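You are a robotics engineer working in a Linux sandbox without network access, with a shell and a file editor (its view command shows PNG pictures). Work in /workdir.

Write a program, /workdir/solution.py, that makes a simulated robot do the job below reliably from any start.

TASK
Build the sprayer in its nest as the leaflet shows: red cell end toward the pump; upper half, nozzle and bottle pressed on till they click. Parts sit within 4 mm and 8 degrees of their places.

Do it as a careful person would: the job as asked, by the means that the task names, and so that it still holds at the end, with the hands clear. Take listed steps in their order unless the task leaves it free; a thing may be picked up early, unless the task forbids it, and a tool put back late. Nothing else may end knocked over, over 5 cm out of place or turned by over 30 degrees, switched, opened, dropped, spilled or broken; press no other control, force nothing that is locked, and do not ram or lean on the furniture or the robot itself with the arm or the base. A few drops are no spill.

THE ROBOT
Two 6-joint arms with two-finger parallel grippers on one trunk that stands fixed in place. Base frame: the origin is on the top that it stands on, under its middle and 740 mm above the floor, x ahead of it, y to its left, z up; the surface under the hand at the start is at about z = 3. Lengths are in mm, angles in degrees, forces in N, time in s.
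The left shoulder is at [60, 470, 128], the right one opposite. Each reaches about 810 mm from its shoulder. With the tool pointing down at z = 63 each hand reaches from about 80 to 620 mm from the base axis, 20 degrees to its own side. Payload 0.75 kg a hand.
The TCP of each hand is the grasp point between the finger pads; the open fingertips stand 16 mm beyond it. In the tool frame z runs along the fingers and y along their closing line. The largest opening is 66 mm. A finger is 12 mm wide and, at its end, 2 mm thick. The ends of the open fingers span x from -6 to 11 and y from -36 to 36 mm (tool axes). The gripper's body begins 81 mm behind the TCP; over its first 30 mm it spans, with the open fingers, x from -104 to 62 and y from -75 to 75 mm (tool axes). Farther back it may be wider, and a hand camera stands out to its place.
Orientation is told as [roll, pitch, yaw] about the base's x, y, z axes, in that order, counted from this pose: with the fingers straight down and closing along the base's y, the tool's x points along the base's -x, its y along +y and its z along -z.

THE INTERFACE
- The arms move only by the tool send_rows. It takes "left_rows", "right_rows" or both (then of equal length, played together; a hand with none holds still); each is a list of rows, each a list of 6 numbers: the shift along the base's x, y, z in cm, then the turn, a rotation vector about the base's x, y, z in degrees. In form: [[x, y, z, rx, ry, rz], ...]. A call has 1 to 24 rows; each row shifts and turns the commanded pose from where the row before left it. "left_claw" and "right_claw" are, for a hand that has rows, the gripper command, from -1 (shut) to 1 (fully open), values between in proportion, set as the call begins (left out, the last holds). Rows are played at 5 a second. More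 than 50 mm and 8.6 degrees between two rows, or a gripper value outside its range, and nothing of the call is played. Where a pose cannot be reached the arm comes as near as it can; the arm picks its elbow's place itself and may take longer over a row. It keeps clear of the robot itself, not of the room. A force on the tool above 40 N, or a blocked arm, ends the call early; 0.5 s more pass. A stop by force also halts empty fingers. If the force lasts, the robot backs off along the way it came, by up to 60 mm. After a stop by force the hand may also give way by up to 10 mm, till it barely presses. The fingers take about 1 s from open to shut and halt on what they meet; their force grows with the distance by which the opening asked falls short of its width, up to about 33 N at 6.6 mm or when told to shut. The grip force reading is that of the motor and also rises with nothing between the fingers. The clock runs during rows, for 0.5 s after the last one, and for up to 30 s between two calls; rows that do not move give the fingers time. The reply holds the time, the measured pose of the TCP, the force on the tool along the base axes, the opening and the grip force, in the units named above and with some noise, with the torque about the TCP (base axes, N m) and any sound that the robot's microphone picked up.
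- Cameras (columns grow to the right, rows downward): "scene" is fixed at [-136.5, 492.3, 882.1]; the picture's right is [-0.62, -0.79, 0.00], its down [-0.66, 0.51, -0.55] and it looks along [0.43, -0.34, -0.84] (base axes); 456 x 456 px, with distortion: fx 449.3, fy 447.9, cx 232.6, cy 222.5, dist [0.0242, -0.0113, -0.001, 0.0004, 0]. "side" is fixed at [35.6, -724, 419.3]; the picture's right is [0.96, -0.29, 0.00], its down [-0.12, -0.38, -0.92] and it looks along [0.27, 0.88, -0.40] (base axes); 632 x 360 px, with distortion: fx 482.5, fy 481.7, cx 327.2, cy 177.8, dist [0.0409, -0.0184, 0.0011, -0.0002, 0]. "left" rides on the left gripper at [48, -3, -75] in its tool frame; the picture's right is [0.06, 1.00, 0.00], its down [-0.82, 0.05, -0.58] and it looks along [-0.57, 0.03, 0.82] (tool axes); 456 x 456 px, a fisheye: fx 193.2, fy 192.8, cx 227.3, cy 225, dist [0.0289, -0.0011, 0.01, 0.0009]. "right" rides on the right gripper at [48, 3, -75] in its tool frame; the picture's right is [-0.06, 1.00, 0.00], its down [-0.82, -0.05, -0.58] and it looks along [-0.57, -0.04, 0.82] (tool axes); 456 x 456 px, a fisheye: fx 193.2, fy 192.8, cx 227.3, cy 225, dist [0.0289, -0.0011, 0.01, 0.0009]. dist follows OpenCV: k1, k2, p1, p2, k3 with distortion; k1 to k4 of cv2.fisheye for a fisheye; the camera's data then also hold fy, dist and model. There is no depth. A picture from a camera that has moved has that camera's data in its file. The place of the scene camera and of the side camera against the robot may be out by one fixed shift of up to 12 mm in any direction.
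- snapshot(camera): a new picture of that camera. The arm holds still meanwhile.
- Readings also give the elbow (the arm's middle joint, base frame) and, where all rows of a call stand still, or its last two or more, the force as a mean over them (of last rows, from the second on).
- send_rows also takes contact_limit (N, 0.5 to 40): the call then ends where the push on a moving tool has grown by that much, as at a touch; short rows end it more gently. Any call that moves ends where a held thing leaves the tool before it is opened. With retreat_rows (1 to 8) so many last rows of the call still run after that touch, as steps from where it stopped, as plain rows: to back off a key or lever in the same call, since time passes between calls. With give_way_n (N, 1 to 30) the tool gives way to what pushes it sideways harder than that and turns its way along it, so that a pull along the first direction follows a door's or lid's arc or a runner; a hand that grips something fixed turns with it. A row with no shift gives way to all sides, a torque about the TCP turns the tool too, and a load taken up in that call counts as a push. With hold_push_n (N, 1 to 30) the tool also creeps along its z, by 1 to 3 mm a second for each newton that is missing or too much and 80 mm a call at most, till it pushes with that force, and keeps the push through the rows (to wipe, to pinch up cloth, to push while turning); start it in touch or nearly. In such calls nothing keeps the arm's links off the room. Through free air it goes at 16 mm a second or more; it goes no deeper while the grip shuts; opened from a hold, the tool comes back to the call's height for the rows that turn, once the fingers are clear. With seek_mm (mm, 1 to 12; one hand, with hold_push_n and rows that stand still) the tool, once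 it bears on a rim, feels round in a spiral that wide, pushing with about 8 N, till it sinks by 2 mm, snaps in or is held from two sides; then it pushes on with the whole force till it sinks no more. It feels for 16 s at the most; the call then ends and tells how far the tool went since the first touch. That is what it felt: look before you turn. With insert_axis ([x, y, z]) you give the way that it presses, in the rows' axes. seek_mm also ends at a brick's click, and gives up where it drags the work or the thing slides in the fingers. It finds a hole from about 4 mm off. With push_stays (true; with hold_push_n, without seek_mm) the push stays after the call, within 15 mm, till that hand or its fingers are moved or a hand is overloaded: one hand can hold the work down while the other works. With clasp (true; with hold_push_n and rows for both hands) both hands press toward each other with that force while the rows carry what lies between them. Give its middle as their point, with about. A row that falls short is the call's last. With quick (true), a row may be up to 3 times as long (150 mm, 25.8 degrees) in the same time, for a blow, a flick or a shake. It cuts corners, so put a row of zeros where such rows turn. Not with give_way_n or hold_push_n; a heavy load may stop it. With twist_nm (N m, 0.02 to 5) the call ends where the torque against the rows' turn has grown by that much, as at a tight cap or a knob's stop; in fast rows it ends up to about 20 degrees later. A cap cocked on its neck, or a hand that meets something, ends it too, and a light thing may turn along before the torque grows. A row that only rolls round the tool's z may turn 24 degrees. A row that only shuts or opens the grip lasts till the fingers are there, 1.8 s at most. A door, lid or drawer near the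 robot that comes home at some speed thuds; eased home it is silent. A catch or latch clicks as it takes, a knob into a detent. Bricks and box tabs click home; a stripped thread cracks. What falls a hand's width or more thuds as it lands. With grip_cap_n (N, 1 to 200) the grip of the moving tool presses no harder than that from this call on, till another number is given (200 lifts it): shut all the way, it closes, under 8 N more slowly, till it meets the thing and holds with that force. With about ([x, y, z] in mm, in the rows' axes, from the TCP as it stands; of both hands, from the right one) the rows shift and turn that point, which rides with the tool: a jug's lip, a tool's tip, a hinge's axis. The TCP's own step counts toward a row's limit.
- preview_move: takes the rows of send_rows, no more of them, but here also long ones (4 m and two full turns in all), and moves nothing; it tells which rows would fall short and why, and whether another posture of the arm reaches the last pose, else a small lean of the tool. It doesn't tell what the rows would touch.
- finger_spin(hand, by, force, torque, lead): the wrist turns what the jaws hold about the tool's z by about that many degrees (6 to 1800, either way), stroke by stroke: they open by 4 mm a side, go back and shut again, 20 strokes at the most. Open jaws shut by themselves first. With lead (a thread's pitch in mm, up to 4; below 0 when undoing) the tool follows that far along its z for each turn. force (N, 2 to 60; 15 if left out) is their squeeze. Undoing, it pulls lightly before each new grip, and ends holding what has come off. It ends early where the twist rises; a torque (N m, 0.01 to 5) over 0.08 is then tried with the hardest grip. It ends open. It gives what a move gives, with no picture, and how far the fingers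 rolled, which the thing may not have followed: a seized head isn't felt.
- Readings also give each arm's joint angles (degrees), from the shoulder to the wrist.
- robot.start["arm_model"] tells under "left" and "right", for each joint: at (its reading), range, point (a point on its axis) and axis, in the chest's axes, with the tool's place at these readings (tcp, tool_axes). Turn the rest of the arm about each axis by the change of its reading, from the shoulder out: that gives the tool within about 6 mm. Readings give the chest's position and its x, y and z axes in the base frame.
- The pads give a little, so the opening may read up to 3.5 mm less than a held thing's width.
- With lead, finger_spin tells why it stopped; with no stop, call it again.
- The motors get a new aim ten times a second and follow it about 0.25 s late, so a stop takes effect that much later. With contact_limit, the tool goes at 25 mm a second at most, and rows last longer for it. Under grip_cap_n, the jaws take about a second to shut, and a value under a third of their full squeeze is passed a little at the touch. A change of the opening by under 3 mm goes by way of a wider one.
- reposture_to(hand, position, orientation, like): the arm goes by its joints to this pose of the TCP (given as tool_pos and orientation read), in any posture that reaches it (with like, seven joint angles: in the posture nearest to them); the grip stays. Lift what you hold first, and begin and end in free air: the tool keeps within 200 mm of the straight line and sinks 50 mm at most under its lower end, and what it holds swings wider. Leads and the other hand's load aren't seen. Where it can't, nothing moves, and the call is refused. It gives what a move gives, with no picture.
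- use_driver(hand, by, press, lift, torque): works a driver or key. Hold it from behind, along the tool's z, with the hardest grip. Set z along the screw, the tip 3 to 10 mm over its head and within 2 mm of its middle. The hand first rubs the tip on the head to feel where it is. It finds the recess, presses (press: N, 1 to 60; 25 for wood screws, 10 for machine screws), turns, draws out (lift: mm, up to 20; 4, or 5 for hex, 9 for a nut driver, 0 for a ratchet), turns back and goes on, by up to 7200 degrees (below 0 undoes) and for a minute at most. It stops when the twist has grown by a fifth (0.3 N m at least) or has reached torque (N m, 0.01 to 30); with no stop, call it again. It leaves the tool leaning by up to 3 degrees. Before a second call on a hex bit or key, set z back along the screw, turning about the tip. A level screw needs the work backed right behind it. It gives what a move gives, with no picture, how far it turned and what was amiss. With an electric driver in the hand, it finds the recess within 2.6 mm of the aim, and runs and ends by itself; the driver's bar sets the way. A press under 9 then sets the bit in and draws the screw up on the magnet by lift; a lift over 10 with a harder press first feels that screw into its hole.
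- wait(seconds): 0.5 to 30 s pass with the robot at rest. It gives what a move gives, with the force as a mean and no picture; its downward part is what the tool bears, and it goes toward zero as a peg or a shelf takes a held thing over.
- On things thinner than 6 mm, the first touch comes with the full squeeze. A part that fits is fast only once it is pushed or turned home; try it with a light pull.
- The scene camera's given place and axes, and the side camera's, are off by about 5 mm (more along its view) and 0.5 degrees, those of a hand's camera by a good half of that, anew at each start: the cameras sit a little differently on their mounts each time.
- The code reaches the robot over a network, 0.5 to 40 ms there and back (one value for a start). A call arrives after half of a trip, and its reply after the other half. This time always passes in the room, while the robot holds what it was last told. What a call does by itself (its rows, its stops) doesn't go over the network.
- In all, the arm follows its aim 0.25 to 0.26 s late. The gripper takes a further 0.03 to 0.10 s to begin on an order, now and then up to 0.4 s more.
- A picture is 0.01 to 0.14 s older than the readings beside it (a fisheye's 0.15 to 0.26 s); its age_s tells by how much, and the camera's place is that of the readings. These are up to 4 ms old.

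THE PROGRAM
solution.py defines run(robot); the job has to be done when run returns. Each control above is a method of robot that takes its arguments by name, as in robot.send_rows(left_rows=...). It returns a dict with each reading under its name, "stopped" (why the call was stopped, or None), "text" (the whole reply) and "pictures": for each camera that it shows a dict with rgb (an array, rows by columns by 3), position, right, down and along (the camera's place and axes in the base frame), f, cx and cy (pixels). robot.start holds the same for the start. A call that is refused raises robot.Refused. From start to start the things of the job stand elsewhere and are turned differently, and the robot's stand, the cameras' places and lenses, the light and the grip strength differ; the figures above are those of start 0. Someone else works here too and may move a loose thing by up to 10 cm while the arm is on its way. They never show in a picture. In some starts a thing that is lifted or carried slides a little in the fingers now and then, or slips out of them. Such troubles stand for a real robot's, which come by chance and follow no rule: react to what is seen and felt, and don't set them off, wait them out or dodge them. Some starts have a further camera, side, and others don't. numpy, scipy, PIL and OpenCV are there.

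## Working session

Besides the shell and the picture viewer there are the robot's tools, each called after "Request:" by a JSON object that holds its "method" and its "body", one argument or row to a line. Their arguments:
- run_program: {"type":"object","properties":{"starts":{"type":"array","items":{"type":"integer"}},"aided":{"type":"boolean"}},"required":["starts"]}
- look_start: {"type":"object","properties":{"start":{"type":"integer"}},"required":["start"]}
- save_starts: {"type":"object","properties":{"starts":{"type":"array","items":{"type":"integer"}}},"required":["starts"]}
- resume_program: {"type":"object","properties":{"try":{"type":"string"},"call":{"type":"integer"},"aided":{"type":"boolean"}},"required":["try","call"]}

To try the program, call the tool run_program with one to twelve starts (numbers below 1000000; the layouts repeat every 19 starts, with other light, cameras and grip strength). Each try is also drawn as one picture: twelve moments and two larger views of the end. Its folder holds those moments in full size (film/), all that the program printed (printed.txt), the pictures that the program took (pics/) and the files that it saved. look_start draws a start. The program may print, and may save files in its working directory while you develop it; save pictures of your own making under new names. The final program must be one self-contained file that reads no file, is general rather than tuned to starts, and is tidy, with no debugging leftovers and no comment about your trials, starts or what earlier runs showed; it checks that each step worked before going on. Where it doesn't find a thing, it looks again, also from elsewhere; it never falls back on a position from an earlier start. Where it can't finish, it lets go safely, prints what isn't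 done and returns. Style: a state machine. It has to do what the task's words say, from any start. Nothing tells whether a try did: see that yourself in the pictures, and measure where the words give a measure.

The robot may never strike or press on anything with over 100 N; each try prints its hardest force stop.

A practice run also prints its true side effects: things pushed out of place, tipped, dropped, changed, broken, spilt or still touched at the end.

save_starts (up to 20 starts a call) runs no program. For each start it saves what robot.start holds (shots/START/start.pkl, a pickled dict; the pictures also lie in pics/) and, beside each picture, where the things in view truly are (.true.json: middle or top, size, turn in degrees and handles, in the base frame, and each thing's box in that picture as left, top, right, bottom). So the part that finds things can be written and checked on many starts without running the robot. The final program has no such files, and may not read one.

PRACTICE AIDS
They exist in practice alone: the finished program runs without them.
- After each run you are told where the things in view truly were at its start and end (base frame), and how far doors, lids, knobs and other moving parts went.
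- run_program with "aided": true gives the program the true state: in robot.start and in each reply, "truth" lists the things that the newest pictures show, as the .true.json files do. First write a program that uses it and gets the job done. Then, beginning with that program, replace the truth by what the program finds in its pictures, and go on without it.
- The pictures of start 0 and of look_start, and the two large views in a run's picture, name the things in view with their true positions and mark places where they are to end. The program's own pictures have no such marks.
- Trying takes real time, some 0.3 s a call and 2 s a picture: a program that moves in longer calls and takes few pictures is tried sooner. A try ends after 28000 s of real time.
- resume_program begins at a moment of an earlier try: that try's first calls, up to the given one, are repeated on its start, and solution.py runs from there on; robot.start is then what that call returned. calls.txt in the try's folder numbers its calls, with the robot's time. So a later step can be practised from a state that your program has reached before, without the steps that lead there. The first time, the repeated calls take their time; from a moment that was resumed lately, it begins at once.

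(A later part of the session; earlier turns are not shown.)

```bash
cd /workdir && cat src/c_*.py
```

```text
# ---------------------------------------------------------------- pictures and what they tell

class View:
    """One picture of a hand's fisheye camera."""

    def __init__(self, picture):
        self.rgb = cv2.GaussianBlur(picture['rgb'].astype(np.float32), (0, 0), 0.5)
        self.focal = np.array([picture['f'], picture['fy']])
        self.centre = np.array([picture['cx'], picture['cy']])
        self.dist = np.array(picture['dist'])
        u, _, v = np.linalg.svd(np.array([picture['right'], picture['down'], picture['along']]).T)
        self.told = frame(picture['position'])
        self.told[:3, :3] = u @ v
        self.pose = self.told
        red, green, blue = cv2.split(self.rgb + 8)
        cool = 2 * (blue - red) / (blue + red)
        self.tints = {'dark': -np.log(red + green + blue + 70), 'white': blue / 128, 'shell': blue / 128,
                      'grey': cool, 'blue': cool, 'pale': blue / 128 + 3 * cool, 'cream': red / 128 - 2 * cool,
                      'cell': (red + blue - 2 * green) / 250, 'any': cv2.merge([green / 128, cool * 2])}

    def pixels(self, points):
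        local = carry(inv(self.pose), points)
        off = np.maximum(norm(local[..., :2]), 1e-9)
        angle = np.arctan2(off, local[..., 2])
        bent = angle * np.polyval(np.r_[self.dist[::-1], 1], angle ** 2)
        return self.centre + self.focal * local[..., :2] * (bent / off)[..., None]

    def covers(self, pixels):
        """Whether pixels lie in the lens's circle and above the gripper's body."""
        return (norm(pixels - self.centre) < 1.1 * self.focal[0]) & (pixels[..., 1] < self.centre[1] + 0.6 * self.focal[1])

    def edges(self, pixels, normals, tints, span):
        """How far along each normal the nearest clear fall of its tint lies; nan where there is none."""
        steps = np.arange(-span - 1, span + 1.01, 0.5)
        found = np.full(len(pixels), np.nan)
        for tint in set(tints):
            i = np.flatnonzero(tints == tint)
            line = pixels[i, None] + normals[i, None] * steps[None, :, None]
            side = normals[i, None, ::-1] * [1, -1]
            level = sum(cv2.remap(self.tints[tint], (line + k * side).astype(np.float32), None, cv2.INTER_LINEAR)
                        for k in (-1, 0, 1)) / 3
            fall = level[:, :-2] - level[:, 2:]
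            fall = (norm(fall) if tint == 'any' else fall) * self.covers(line[:, 1:-1])
            peak = (fall[:, 1:-1] >= fall[:, :-2]) & (fall[:, 1:-1] >= fall[:, 2:])
            merit = np.where(peak, fall[:, 1:-1], 0) * np.exp(-0.5 * (steps[2:-2] / (0.8 * span)) ** 2)
            row, j = np.arange(len(i)), merit.argmax(1)
            a, b, c = fall[row, j], fall[row, j + 1], fall[row, j + 2]
            fine = np.clip(0.5 * (a - c) / np.minimum(a - 2 * b + c, -1e-9), -0.5, 0.5)
            found[i] = np.where(merit[row, j] > 0.04, steps[j + 2] + 0.5 * fine, np.nan)
        return found

    def sample(self, tint, points, blocked):
        """A tint at rows of points in space; nan where the picture does not show them."""
        pixels = self.pixels(points).astype(np.float32)
        shows = self.covers(pixels) & ~blocked(points.reshape(-1, 3)).reshape(points.shape[:2])
        return np.where(shows, cv2.remap(self.tints[tint], pixels, None, cv2.INTER_LINEAR), np.nan)

    def slopes(self, tint, ground):
        """For sixteen headings, how clearly a tint falls that way at each point of a level grid."""
        pixels = self.pixels(ground).astype(np.float32)
        headings = np.arange(16) * math.pi / 8
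        fall = np.zeros((16, *ground.shape[:2]), np.float32)
        for plane in cv2.split(self.tints[tint]):
            plane = cv2.GaussianBlur(plane, (0, 0), 0.8)
            steep = np.hypot(*[cv2.Sobel(plane, -1, *order) for order in ((1, 0), (0, 1))]) / 8
            steep, level = [cv2.remap(image, pixels, None, cv2.INTER_LINEAR) for image in (steep, plane)]
            bearing = np.arctan2(-cv2.Sobel(level, -1, 1, 0), -cv2.Sobel(level, -1, 0, 1))
            agree = np.cos(bearing - headings[:, None, None].astype(np.float32))
            agree = np.abs(agree) if tint == 'any' else np.maximum(agree, 0)
            fall = np.maximum(fall, agree ** 8 * np.clip(steep / 0.04 - 0.2, 0, 1))
        return np.array([cv2.dilate(image, np.ones((3, 3))) for image in fall * self.covers(pixels)])

    def spot(self, shape, rest, blocked, turns=None, count=6):
        """The poses, with their merits, at which the outline of a body lying like `rest` best matches the picture."""
        points, out, tints = shape.from_above(rest)
        middle = points.mean(0)
        radius = norm(points[:, :2] - middle[:2]).max()
        step = float(np.clip(radius / 22, 1.2, 3))
        cells = int(min(1.25 * self.pose[2, 3] + radius / 2, 200 * step) / step)
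        x, y = np.meshgrid(*[self.pose[axis, 3] + np.arange(-cells, cells + 1) * step for axis in (0, 1)], indexing='ij')
        ground = np.dstack([x, y, 0 * x + middle[2]])
        coarse = ground[::4, ::4]
        hidden = blocked(coarse.reshape(-1, 3)).reshape(coarse.shape[:2]) | ~self.covers(self.pixels(coarse))
        hidden = np.kron(hidden, np.ones((4, 4), bool))[:len(x), :len(x)]
        pad = int(radius / step) + 2
        falls = {tint: np.pad(np.where(hidden, np.float32(0.2), self.slopes(tint, ground)), ((0, 0), (pad, pad), (pad, pad)),
                              constant_values=0.2) for tint in set(tints)}
        best, turned = np.zeros(x.shape, np.float32), np.zeros(x.shape)
        for turn in np.arange(*(turns or (0, 360)), min(2 * step / radius / RAD, 8)):
            swing = spin(z=turn)
            offsets = (carry(swing, points - middle)[:, :2] / step).round().astype(int) + pad
            sectors = ((np.arctan2(out[:, 1], out[:, 0]) / RAD + turn) / 22.5).round().astype(int) % 16
            merit = np.zeros(x.shape, np.float32)
            for (i, j), sector, tint in zip(offsets, sectors, tints):
                merit += falls[tint][sector, i:i + len(x), j:j + len(x)]
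            turned[merit > best], best = turn, np.maximum(merit, best)
        found = []
        for _ in range(count):
            i, j = np.unravel_index(cv2.GaussianBlur(best, (0, 0), 0.6).argmax(), best.shape)
            found.append((float(best[i, j]) / len(points), frame(ground[i, j], (0, 0, turned[i, j])) @ frame(-middle) @ rest))
            best[norm(ground - ground[i, j]) < 0.4 * radius] = 0
        return found


def support(normals):
    """How firmly edge points with these normals pin an outline down, both ways across the picture."""
    return math.sqrt(np.linalg.det(normals.T @ normals + 0.01 * len(normals) * np.eye(2)))


class Thing:
    """A body with its believed pose: in the base frame, or in the tool frame of the arm that holds it."""

    def __init__(self, name, shape, world):
        self.name, self.shape = name, shape
        self.own, self.holder, self.known = np.eye(4), None, False
        self.freedom, self.bed, self.least = np.ones(6), None, 0.0
        self.slot = world.enlist(np.ones(6))

    @property
    def pose(self):
        return self.holder.pose() @ self.own if self.holder else self.own

    def state(self):
        return self.own

    def restore(self, state, change):
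        self.own = state @ frame(change[:3], change[3:])


class World:
    """One Kalman filter over the poses of all things and the errors of both arms' readings."""

    def __init__(self):
        self.cov = np.zeros((0, 0))
        self.things, self.arms, self.clicks = [], [], 0

    def enlist(self, doubt):
        start = len(self.cov)
        self.cov = np.pad(self.cov, (0, len(doubt)))
        slot = np.arange(start, len(self.cov))
        self.cov[slot, slot] = np.square(doubt)
        return slot

    def add(self, name, shape):
        self.things.append(Thing(name, shape, self))
        return self.things[-1]

    def suppose(self, thing, pose, doubt, holder=None):
        """Believe a new pose, with this doubt along and about the thing's own axes."""
        thing.own, thing.holder, thing.known = pose, holder, True
        self.cov[thing.slot] = self.cov[:, thing.slot] = 0
        self.loosen(thing, doubt)

    def loosen(self, thing, doubt):
        self.cov[thing.slot, thing.slot] += np.square(doubt * thing.freedom)

    def hinge(self, thing, angle, doubt):
        """Believe that a held thing has swung between the pads by about this angle, and may have slid along them."""
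        pad, axis = thing.holder.grip.point, thing.own[1, :3]
        thing.own = thing.own @ frame(pad, axis * angle) @ frame(-pad)
        slides = np.c_[thing.own[[0, 2], :3], np.zeros((2, 3))] / 2
        ways = np.vstack([slides, np.r_[np.cross(pad, axis) * RAD, axis]]) * thing.freedom * doubt
        self.cov[np.ix_(thing.slot, thing.slot)] += ways.T @ ways

    def outline(self, view, thing, poses):
        """The points of a thing's outline that should show as edges, with their outward directions and tints.

        Also gives what share of the whole outline they are.
        """
        eye, pose = view.pose[:3, 3], poses[thing]
        size = np.ptp(thing.shape.points, axis=0).max() / norm(carry(pose, thing.shape.points.mean(0)) - eye)
        points, out, solids = thing.shape.outline(carry(inv(pose), eye), np.clip(size / 25, 0.008, 0.03))
        points, out, tints = carry(pose, points), out @ pose[:3, :3].T, thing.shape.tints[solids]
        probes, cues = points + out * 0.006 * norm(points - eye)[:, None], tints.astype(object)
        if thing.holder:
            cues[tints == 'white'] = 'any'

        def shown(other, among):
            back, margin = inv(poses[other]), 1.2 if other is not thing and other.holder else 0.0
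            depth = other.shape.pierced(carry(back, eye), carry(back, probes[among]), margin)
            alike = (tints[among, None] == other.shape.tints) & np.isfinite(depth)
            on_grey = np.isfinite(depth.min(1)) & (other.shape.tints[depth.argmin(1)] == 'grey')
            cues[among[on_grey & (tints[among] == 'shell')]] = 'cream'
            return among[~(alike | (depth < 1)).any(1)]
        whole = shown(thing, np.arange(len(points)))
        shows = whole[view.covers(view.pixels(points[whole]))]
        for other in poses:
            if other is not thing and other is not thing.bed:
                shows = shown(other, shows)
        return (points[shows], out[shows], cues[shows]), len(shows) / max(len(whole), 1)

    def equations(self, view, arm, thing, sample, span, hint=None):
        """Misfits of a thing's outline in pixels, and how they change with each of the filter's unknowns."""
        points, out, tints = sample
        pixels = view.pixels(points)
        slope = np.stack([view.pixels(points + 0.1 * axis) - pixels for axis in np.eye(3)], 1) / 0.1
        run = np.einsum('ni,nij->nj', np.cross(out, unit(points - view.pose[:3, 3])), slope)
        normals = unit(run[:, ::-1] * [1, -1])
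        normals *= np.sign(np.einsum('ni,nij,nj->n', out, slope, normals))[:, None]
        if hint is None:
            misfit = view.edges(pixels, normals, tints, span)
        else:
            misfit = ((view.pixels(carry(view.pose @ hint @ inv(thing.pose), points)) - pixels) * normals).sum(1)
        pull = np.einsum('nij,nj->ni', slope, normals)
        rows = np.zeros((len(points), len(self.cov)))
        pose = thing.pose
        rows[:, thing.slot] = np.c_[pull @ pose[:3, :3], np.cross(points - pose[:3, 3], pull) @ pose[:3, :3] * RAD]
        for mover, sign in ((arm, -1), (thing.holder, 1)):
            if mover and thing.holder is not arm:
                rows[:, mover.slot] = sign * np.c_[pull, np.cross(points - mover.pose()[:3, 3], pull) * RAD] @ mover.error_map()
        view.last = pixels  #DEV
        return misfit, rows, normals

    def fit(self, view, arm, things, hints=None):
        """Fit the things' outlines to a picture. Gives for each the share of its visible outline that was
        found, and the share that is visible. Hints are rough poses in the camera's frame to start from.
        """
        owners = self.things + self.arms
        states = [owner.state() for owner in owners]
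        change, size = np.zeros(len(self.cov)), len(self.cov)
        scores, info = {}, np.zeros((size, size))
        spans = {}
        for shrink in (8,) * 2 * bool(hints) + (1, 1, 0.7, 0.5, 0.35, 0.25, 0.15, 0, 0):
            view.pose = arm.pose() @ arm.mount
            poses = {thing: thing.pose for thing in self.things if thing.known}
            info, pull = np.zeros((size, size)), np.zeros(size)
            view.marks = []  #DEV
            for thing in things:
                sample, visible = self.outline(view, thing, poses)
                if len(sample[0]) < 8 or visible < thing.least:
                    scores[thing] = (0.0, 0.0)
                    continue
                if thing not in spans:
                    rows = self.equations(view, arm, thing, sample, 2)[1]
                    spans[thing] = min(2.5 * np.sqrt(((rows @ self.cov) * rows).sum(1).mean()), 14)
                span = 2 + shrink * spans[thing]
                misfit, rows, normals = self.equations(view, arm, thing, sample, span, hints[thing] if shrink > 1 else None)
                view.marks.append((view.last, misfit))  #DEV
                scores[thing] = (support(normals[np.abs(misfit) < 1]) / support(normals), visible)
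                spread, misfit = span / 4, np.nan_to_num(misfit, nan=1e3)
                weight = (1 + (misfit / spread) ** 2) ** -1.5 / min(spread, 4) ** 2 * min(0.3, 30 / len(misfit))
                info += rows.T @ (rows * weight[:, None])
                pull += rows.T @ (weight * misfit)
            change = self.cov @ np.linalg.solve(np.eye(size) + info @ self.cov, pull + info @ change)
            for owner, state in zip(owners, states):
                owner.restore(state, change[owner.slot])
        cov = np.linalg.solve(np.eye(size) + self.cov @ info, self.cov)
        self.cov = (cov + cov.T) / 2
        view.pose = arm.pose() @ arm.mount
        return scores

    def listen(self, reply):
        """Keep count of the latches that are engaged."""
        heard = str(reply.get('heard'))
        self.clicks += heard.count('snap') - heard.count('pop')
        if reply.get('heard'): dbg('   HEARD', heard, self.clicks)  #DEV

    def memo(self):
        return self.cov.copy(), [owner.state() for owner in self.things + self.arms]

    def recall(self, memo):
        self.cov = memo[0].copy()
        for owner, state in zip(self.things + self.arms, memo[1]):
            owner.restore(state, np.zeros(len(owner.slot)))
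```

```bash
cd /workdir && cat src/d_*.py src/e_*.py
```

```text
# ---------------------------------------------------------------- the arms

class Trouble(Exception):
    """A step did not go as it should."""


class Arm:
    """One arm: its kinematics, the errors of its readings, and moves that allow for its joints' friction."""

    JOINTS = [0, 1, 3, 4, 5, 6]
    DRIFT = np.array([1.2, 1.2, 1.2, 0.4, 0.4, 0.4])

    def __init__(self, robot, side, world):
        self.robot, self.side, self.world = robot, side, world
        start, model = robot.start, robot.start['arm_model'][side]
        chest = np.array(start['chest position']).round()
        self.zero = np.array(model['at'])[self.JOINTS]
        self.range = np.array(model['range'])[self.JOINTS]
        self.pivots = np.array(model['point'])[self.JOINTS] + chest
        self.axes = unit(np.array(model['axis'])[self.JOINTS])
        u, _, v = np.linalg.svd(np.array(model['tool_axes']).T)
        self.rest = frame(np.array(model['tcp']) + chest)
        self.rest[:3, :3] = u @ v
        self.q, self.aim, self.sag = self.zero.copy(), self.zero.copy(), np.zeros(6)
        self.error = np.zeros(12)
        self.slot = world.enlist(np.r_[np.full(6, 1.3), self.DRIFT])
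        world.arms.append(self)
        self.fingers = world.add(side + ' fingers', None)
        world.suppose(self.fingers, np.eye(4), np.zeros(6), self)
        self.opening, self.held, self.grip, self.hold = None, None, None, None
        self.take(start)
        self.told_mount = inv(self.chain(self.q)[0]) @ View(start['pictures'][side]).told
        self.mount = self.told_mount

    @property
    def friction(self):
        """By how many degrees each joint trails its command; the shoulder's friction grows with the reach."""
        reach = norm(self.chain(self.q)[0][:2, 3] - self.pivots[0, :2])
        return np.array([0.15, 0.15 + 0.00135 * reach, 0.31, 0.16, 0.16, 0.15])

    def chain(self, q):
        """The tool's pose at these joint angles, and its change per degree of each joint."""
        link, pivots, axes = np.eye(4), [], []
        for pivot, axis, angle in zip(self.pivots, self.axes, q - self.zero):
            pivots.append(carry(link, pivot))
            axes.append(link[:3, :3] @ axis)
            joint = frame(turn=axis * angle)
            joint[:3, 3] = pivot - joint[:3, :3] @ pivot
            link = link @ joint
        tool = link @ self.rest
        return tool, np.c_[np.cross(axes, tool[:3, 3] - pivots) * RAD, axes].T

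    def solve(self, tool, q):
        """Joint angles near q that give this pose by the readings, or None."""
        weight = np.array([1, 1, 1, 3, 3, 3.0])
        for _ in range(30):
            now, slope = self.chain(q)
            miss, slope = gap(tool, now) * weight, slope * weight[:, None]
            if norm(miss) < 0.005:
                return q
            step = np.linalg.solve(slope.T @ slope + 0.002 * np.eye(6), slope.T @ miss)
            q = q + step * min(1, 25 / np.abs(step).max())
        return None

    def posture(self, tool, margin=0.0):
        """Joint angles, well inside the arm's reach and clear of the stand, that truly put the tool at this pose, or None."""
        tool = moved(tool, -self.error[6:])
        out, now = tool[:3, 3] - 200 * tool[:3, 2] - self.pivots[1], self.rest[:3, 3] - self.pivots[1]
        if out[0] < 10 and abs(out[1]) > 410 and out[1] * self.pivots[0, 1] < 0:
            return None
        q = self.zero.copy()
        q[0] += (math.atan2(out[1], out[0]) - math.atan2(now[1], now[0])) / RAD * self.axes[0, 2]
        now, slope = self.chain(q)
        q[5] += gap(tool, now)[3:] @ slope[3:, 5]
        q = self.solve(tool, q)
        if q is None:
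            return None
        q = (q - self.error[:6] + 180) % 360 - 180
        low = np.maximum(self.range[:, 0] + 3, [-180, -180, 19, -100, 15, -180]) + margin * np.array([1, 1, 3.5, 1, 1, 1])
        high = np.minimum(self.range[:, 1] - 3, [180, 180, 150, 100, 180, 180]) - margin
        return q if (q > low).all() and (q < high).all() else None

    def pose(self, q=None):
        """Where the tool truly is, now or at other readings."""
        return moved(self.chain((self.q if q is None else q) + self.error[:6])[0], self.error[6:])

    def error_map(self):
        return np.c_[self.chain(self.q + self.error[:6])[1], np.eye(6)]

    def state(self):
        return self.error

    def restore(self, state, change):
        self.error = state + change

    def arrive(self, q):
        """Take a new reading of the posture; what was known of the local error fades with the way gone."""
        way, self.q = gap(self.chain(q)[0], self.chain(self.q)[0]), q
        keep = math.exp(-(norm(way[:3]) + 2 * norm(way[3:])) / 200)
        local, cov = self.slot[6:], self.world.cov
        self.error = self.error * np.repeat([1, keep], 6)
        cov[local] *= keep
        cov[:, local] *= keep
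        cov[local, local] += self.DRIFT ** 2 * (1 - keep ** 2)

    def take(self, reply):
        """Take in a reply; the readings of the joints and of the tool's pose make up for each other's rounding."""
        tool = frame(reply[self.side + '_tool_pos'])
        tool[:3, :3] = Rotation.from_euler('xyz', reply[self.side + '_orientation'], degrees=True).as_matrix()
        q = np.array(reply[self.side + '_joint angles'])[self.JOINTS]
        rough, slope = self.chain(q)
        self.arrive(q + np.linalg.solve(slope.T @ slope + 1.5 * np.eye(6), slope.T @ gap(tool @ DOWN, rough)))
        self.force = np.array(reply.get(self.side + '_mean force', reply[self.side + '_wrist_force']))
        self.world.listen(reply)
        opening = reply[self.side + '_opening']
        if self.opening is None or abs(opening - self.opening) > 0.3:
            self.opening, self.fingers.shape = opening, finger_shape(opening)

    def snap(self):
        reply = self.robot.snapshot(camera=self.side)
        self.world.listen(reply)
        view = View(reply['pictures'][self.side])
        q = self.solve(view.told @ inv(self.told_mount), self.q)
        self.arrive(self.q if q is None else q)
        local = self.slot[6:]
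        self.world.cov[local, local] += (self.DRIFT * 0.25) ** 2
        view.pose = self.pose() @ self.mount
        return view

    def sync(self):
        """Make the commanded pose a known one: where the tool is now."""
        tool = self.chain(self.q)[0]
        turn = Rotation.from_matrix((tool @ DOWN)[:3, :3]).as_euler('xyz', degrees=True)
        self.aim = self.q.copy()
        self.take(self.robot.reposture_to(hand=self.side, position=tool[:3, 3].tolist(), orientation=turn.tolist(),
                                          like=np.insert(self.q, 2, 0).tolist()))

    def play(self, aims, still=0, opening=None):
        """Command these joint angles one after the other, then stand still for some rows."""
        aims = [self.aim] + [q for a, b in zip([self.aim] + aims, aims) for q in self.ramp(a, b)]
        poses = [self.chain(q)[0] for q in aims]
        rows = [(gap(b, a) * [0.1, 0.1, 0.1, 1, 1, 1]).tolist() for a, b in zip(poses, poses[1:])] + [[0.0] * 6] * still
        claw = {} if opening is None else {self.side + '_claw': float(np.clip(opening / 33 - 1, -1, 1))}
        for first in range(0, len(rows), 24):
            reply = self.robot.send_rows(**{self.side + '_rows': rows[first:first + 24]}, **claw)
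            self.take(reply)
            if reply['stopped'] or 'out of reach' in reply['text']:
                dbg('CUT', self.side, reply['stopped'], [l for l in reply['text'].split('\n') if 'reach' in l])  #DEV
                self.sync()
                if not reply['stopped']:
                    self.play([aims[max(np.argmin(norm(np.array(aims) - self.q)) - 2, 0)]], 2)
                raise Trouble('the %s arm was stopped: %s' % (self.side, reply['stopped'] or 'out of reach'))
        self.aim = aims[-1]

    def line(self, start, goal, stride=35.0):
        """Joint angles on the way from one posture to another, with the tool on a straight line."""
        first = self.chain(start)[0]
        way = self.chain(goal)[0][:3, 3] - first[:3, 3]
        count = math.ceil(max(norm(way) / stride, np.abs(goal - start).max() / (stride / 5), 1))
        path = []
        for share in np.arange(1, count + 1) / count:
            q = start + (goal - start) * share
            tool = self.chain(q)[0]
            tool[:3, 3] = first[:3, 3] + way * share
            straight = self.solve(tool, q)
            path.append(q if straight is None else straight)
        return path

    def follow(self, path, still=0, learn=0.6, opening=None):
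        """Lead the joints along a path, each one ahead by its friction; learn their sag from what is left."""
        aims, slack, friction = [], self.aim - self.q - self.sag, self.friction
        for before, q in zip([self.q] + path, path):
            slack = np.where(np.abs(q - before) > 0.02, friction * np.sign(q - before), slack)
            aims.append(q + self.sag + slack)
        self.play(aims, still, opening)
        self.sag = self.sag + learn * np.clip(path[-1] - self.q, -2, 2)

    def ramp(self, start, end):
        """Joint aims from one to another, in steps that fit in a row."""
        way = gap(self.chain(end)[0], self.chain(start)[0])
        count = math.ceil(max(norm(way[:3]) / 46, norm(way[3:]) / 8, 1))
        return [start + (end - start) * share for share in np.arange(1, count + 1) / count]

    def trim(self, tool, weight):
        """One small move toward a pose, made with those joints alone that are worth breaking loose."""
        slope = self.error_map()[:, :6] * weight[:, None]
        miss = gap(tool, self.pose()) * weight
        best = None
        for choice in range(1, 64):
            loose = (choice >> np.arange(6)) & 1 > 0
            step = np.zeros(6)
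            step[loose] = np.linalg.lstsq(slope[:, loose], miss, rcond=None)[0]
            cost = np.sum((miss - slope @ step) ** 2) + np.sum((0.1 * slope[:, loose]) ** 2)
            if best is None or cost < best[0]:
                best = cost, loose, step
        _, loose, step = best
        goal = self.q + step
        self.play([np.where(loose, goal + self.sag + self.friction * np.sign(step), self.aim)], 1)
        self.sag = self.sag + 0.35 * np.clip(goal - self.q, -0.8, 0.8) * loose

    def settle(self, tool, within, weight=(1, 1, 0.3, 0.4, 0.4, 0.4), tries=10):
        """Trim until the tool is this near to a pose, or bears on something."""
        weight = np.array(weight)
        for i in range(tries):
            if norm(gap(tool, self.pose()) * weight) < within * (1 + i / tries) or self.force[2] > 12:
                break
            self.trim(tool, weight)
        dbg('   settle', i, gap(tool, self.pose()).round(1))  #DEV

    def go(self, tool, stride=35.0, still=0, **options):
        goal = self.posture(tool)
        if goal is None:
            raise Trouble('a pose is out of the %s arm\'s reach' % self.side)
        self.follow(self.line(self.q, goal, stride), still, **options)

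    def sweep(self, height):
        """The step that lifts the tool by this much along the arc about the shoulder."""
        arc = self.error_map()[:, 1]
        return arc / arc[2] * height

    def touch_down(self, depth, force):
        """Lower the tool by the shoulder alone, so that no other joint strays, till it bears with this force."""
        start, idle = self.pose()[2, 3], self.force[2]
        aim = self.aim.copy()
        aim[1] = max(aim[1], self.q[1] + self.sag[1] + 0.35)
        while start - self.pose()[2, 3] < depth:
            before, aim = self.pose()[2, 3], aim + [0, 0.27, 0, 0, 0, 0]
            self.play([aim], 2)
            lag = (aim - self.q - self.sag)[1] - self.friction[1]
            if before - self.pose()[2, 3] < 0.4 and (self.force[2] - max(idle, 1) > force and lag > 0.1 or lag > 0.15 * force):
                break
        dbg('   touch', round(start - self.pose()[2, 3], 1), 'F', round(idle, 1), self.force[2], 'lag', (aim - self.q - self.sag)[1].round(1))  #DEV

    def ease(self, still=1, opening=None):
        """Stop pressing."""
        slack = np.clip(self.aim - self.q - self.sag, -0.6 * self.friction, 0.6 * self.friction)
        self.play([self.q + self.sag + slack], still, opening)


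# ---------------------------------------------------------------- the parts, their grips and their places

FINGERTIP = np.array([3, 0, 15.4])


class Grip:
    """Where the pads meet a part, in its own frame. With yaw 0 they close along its y; the hand may lean about that."""

    LEANS = (0, 10, -10, 20, -20, 30, -30, 38, -38, 45, -45)

    def __init__(self, point, width, yaw=0.0, bite=4.0, room=9.0, cost=0.0, leans=LEANS, flips=(0, 180)):
        self.point, self.width, self.yaw, self.bite, self.room = np.array(point), width, yaw, bite, room
        self.cost, self.leans, self.flips = cost, leans, flips

    def tools(self):
        """Each pose of the tool that makes this grip, with how awkward it is."""
        for flip in self.flips:
            for lean in self.leans:
                yield (frame(self.point, (0, 0, self.yaw)) @ spin(y=lean) @ spin(z=flip) @ DOWN
                       @ frame((0, 0, self.bite) - FINGERTIP), self.cost + abs(lean) / 10)


def handle_grips(height):
    grips = [Grip((x, 9.5 - 0.05 * x, height), 15, -3, room=10, cost=0.5 + abs(x + 84) / 30) for x in (-84, -108)]
    grips += [Grip((x, 70.6 - 0.056 * x, height), 35, -3.2, room=9, cost=abs(x + 66) / 30) for x in (-66, -88, -110)]
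    return grips + [Grip((-142.3, 40, height), 14.5, 90, room=10, cost=3.5)]


def crest(view, pose, blocked, tint, stations, radius):
    """A tint along some lines on the side of a round body that faces the camera."""
    eye = carry(inv(pose), view.pose[:3, 3])
    angles = math.atan2(eye[2], eye[1]) + np.arange(-42, 43, 14) * RAD
    points = [[[x, radius * math.cos(angle), radius * math.sin(angle)] for x in stations] for angle in angles]
    return view.sample(tint, carry(pose, points), blocked)


def red_end(view, pose, blocked):
    level = np.median(crest(view, pose, blocked, 'blue', (-19, -8, 3, 18, 21), 7), 0)
    return (level[:3].min() - level[3:].max()) / 0.5


def black_ring(view, pose, blocked):
    """A narrow dark ring on an even white head, behind an even motor."""
    x = np.arange(-24, 28, 0.5)
    level = np.log(crest(view, pose, blocked, 'white', x, 12.5) + 0.05)
    motor, head, ring, cap = [level[:, among] for among in (x < -4, (x > 5) & (x < 17), abs(x - 21) < 2.5, x > 23)]
    uneven = np.abs(motor[:, 8:] + motor[:, :-8] - 2 * motor[:, 4:-4]).max() + head.std(1).max()
    return np.median(np.minimum(head.mean(1), cap.max(1)) - ring.min(1)) / (0.16 + 3 * uneven)


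def roughness(view, pose, blocked, height):
    lines = [[[x, y, height] for y in np.arange(-90, 45, 3.0)] for x in (-14, -7, 0, 7, 14)]
    steps = np.abs(np.diff(np.log(view.sample('white', carry(pose, lines), blocked) + 0.05)))
    steps = steps[np.isfinite(steps)]
    return np.percentile(steps, 60) if len(steps) > 60 else np.nan


def ribs(view, pose, blocked):
    return roughness(view, pose, blocked, -8) / 0.022


def smooth_back(view, pose, blocked):
    return 0.022 / (roughness(view, pose, blocked, 17) + 1e-3)


class Part:
    """What is known of a part beforehand.

    seat: its pose in the lower half's frame; free: how far back from there it is clear of everything;
    drop: how far above it is let go; entry: the way it is pushed on; stock: its pose on the tray, in the nest's frame;
    ledge: a shift from its seat to level ground beside its groove, and how much higher it stands there;
    rest: how it lies on a level surface; axis: the axis that it is round about;
    mark: a test, passed above 1, that tells it and its direction from what has the same outline.
    """

    def __init__(self, name, shape, seat, grips, free, rest, drop=0.0, entry=None, stock=None, ledge=None, axis=None,
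                 mark=None):
        self.name, self.shape, self.seat, self.grips, self.free, self.rest = name, shape, seat, grips, free, rest
        self.drop, self.entry, self.stock, self.ledge, self.axis, self.mark = drop, entry, stock, ledge, axis, mark


def lying(height, *turn):
    return frame((0, 0, height), turn or (0, 0, 0))


def rod_grips(width, bite, shift):
    return [Grip((x, 0, 0), width, bite=bite, room=room, cost=abs(x) / shift + (9 - room) / 5)
            for x in (0, shift, -shift) for room in (9, 4)]


HOUSING_IN_NEST = frame((58.2, -0.2, 27.5))
PARTS = {part.name: part for part in [
    Part('lower half', LOWER, frame(), handle_grips(-6.5), 20, lying(20.5, 0, -2.45, 0), mark=ribs),
    Part('cell', CELL, frame((-98.7, 79.6, -5)), rod_grips(13, 3.5, 9), 12, lying(7.2), drop=7.5, axis=0, mark=red_end),
    Part('pump', PUMP, frame((0, 12, 0), (0, 0, -90)), rod_grips(24, 4, 12), 13, lying(12), drop=5.5, axis=0,
         mark=black_ring),
    Part('collar', COLLAR, frame((-26.9, -57.9, 0)), [Grip((0, 0, 7), 22.6, 90, room=6)], 10, lying(13.2), axis=0,
         stock=frame((-55, -241.7, 20)), ledge=((4.7, 0, 0), 2.6)),
    Part('muzzle plate', MUZZLE, frame((0, -95.4, 0)), [Grip((0, 0, 11), 4.9, bite=4.5, room=7)], 10, lying(17),
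         stock=frame((109.8, -277.7, 23.3)), ledge=((0, 4.6, 0), 1.85)),
    Part('switch panel', PANEL, frame((0, 94.8, 0)), [Grip((0, 0, 11), 6, bite=4.5, room=7)], 10, lying(17),
         stock=frame((109.9, -204.3, 23.3)), ledge=((0, 12.7, 0), -2.5)),
    Part('upper half', UPPER, frame(), handle_grips(7), 12, lying(0), mark=smooth_back),
    Part('nozzle', NOZZLE, frame((0, -107.5, 0)), [Grip((0, -1, 0), 17.5, 90, bite=1.2, room=7, leans=(-17,), flips=(180,))],
         19, lying(8.5), entry=np.array([0, 1, 0]), axis=1, stock=frame((48.9, -307.5, 15.3))),
    Part('bottle', BOTTLE, frame((-73, -57.9, 0)), [Grip((-5, 0, 0), 36, bite=6)], 23, lying(18),
         entry=np.array([1, 0, 0]), axis=0, stock=frame((-46.1, -302.8, 24.3))),
]}
PRESS_POINTS = [(-38, 38, 13.4), (0, -55, 19.6), (0, 70, 19.6), (-110, 78, 13.4), (-5, 10, 19.6)]
BODY = [(x, side * y) for x, y in ((62, 35), (25, 75), (0, 25), (-30, 75), (-67, 57), (-104, 40)) for side in (-1, 0, 1)]
HAND = np.vstack([[(x, y, z) for x, y in BODY for z in (-81, -111)], box(-40, 40, -40, 40, -220, -220)])
```

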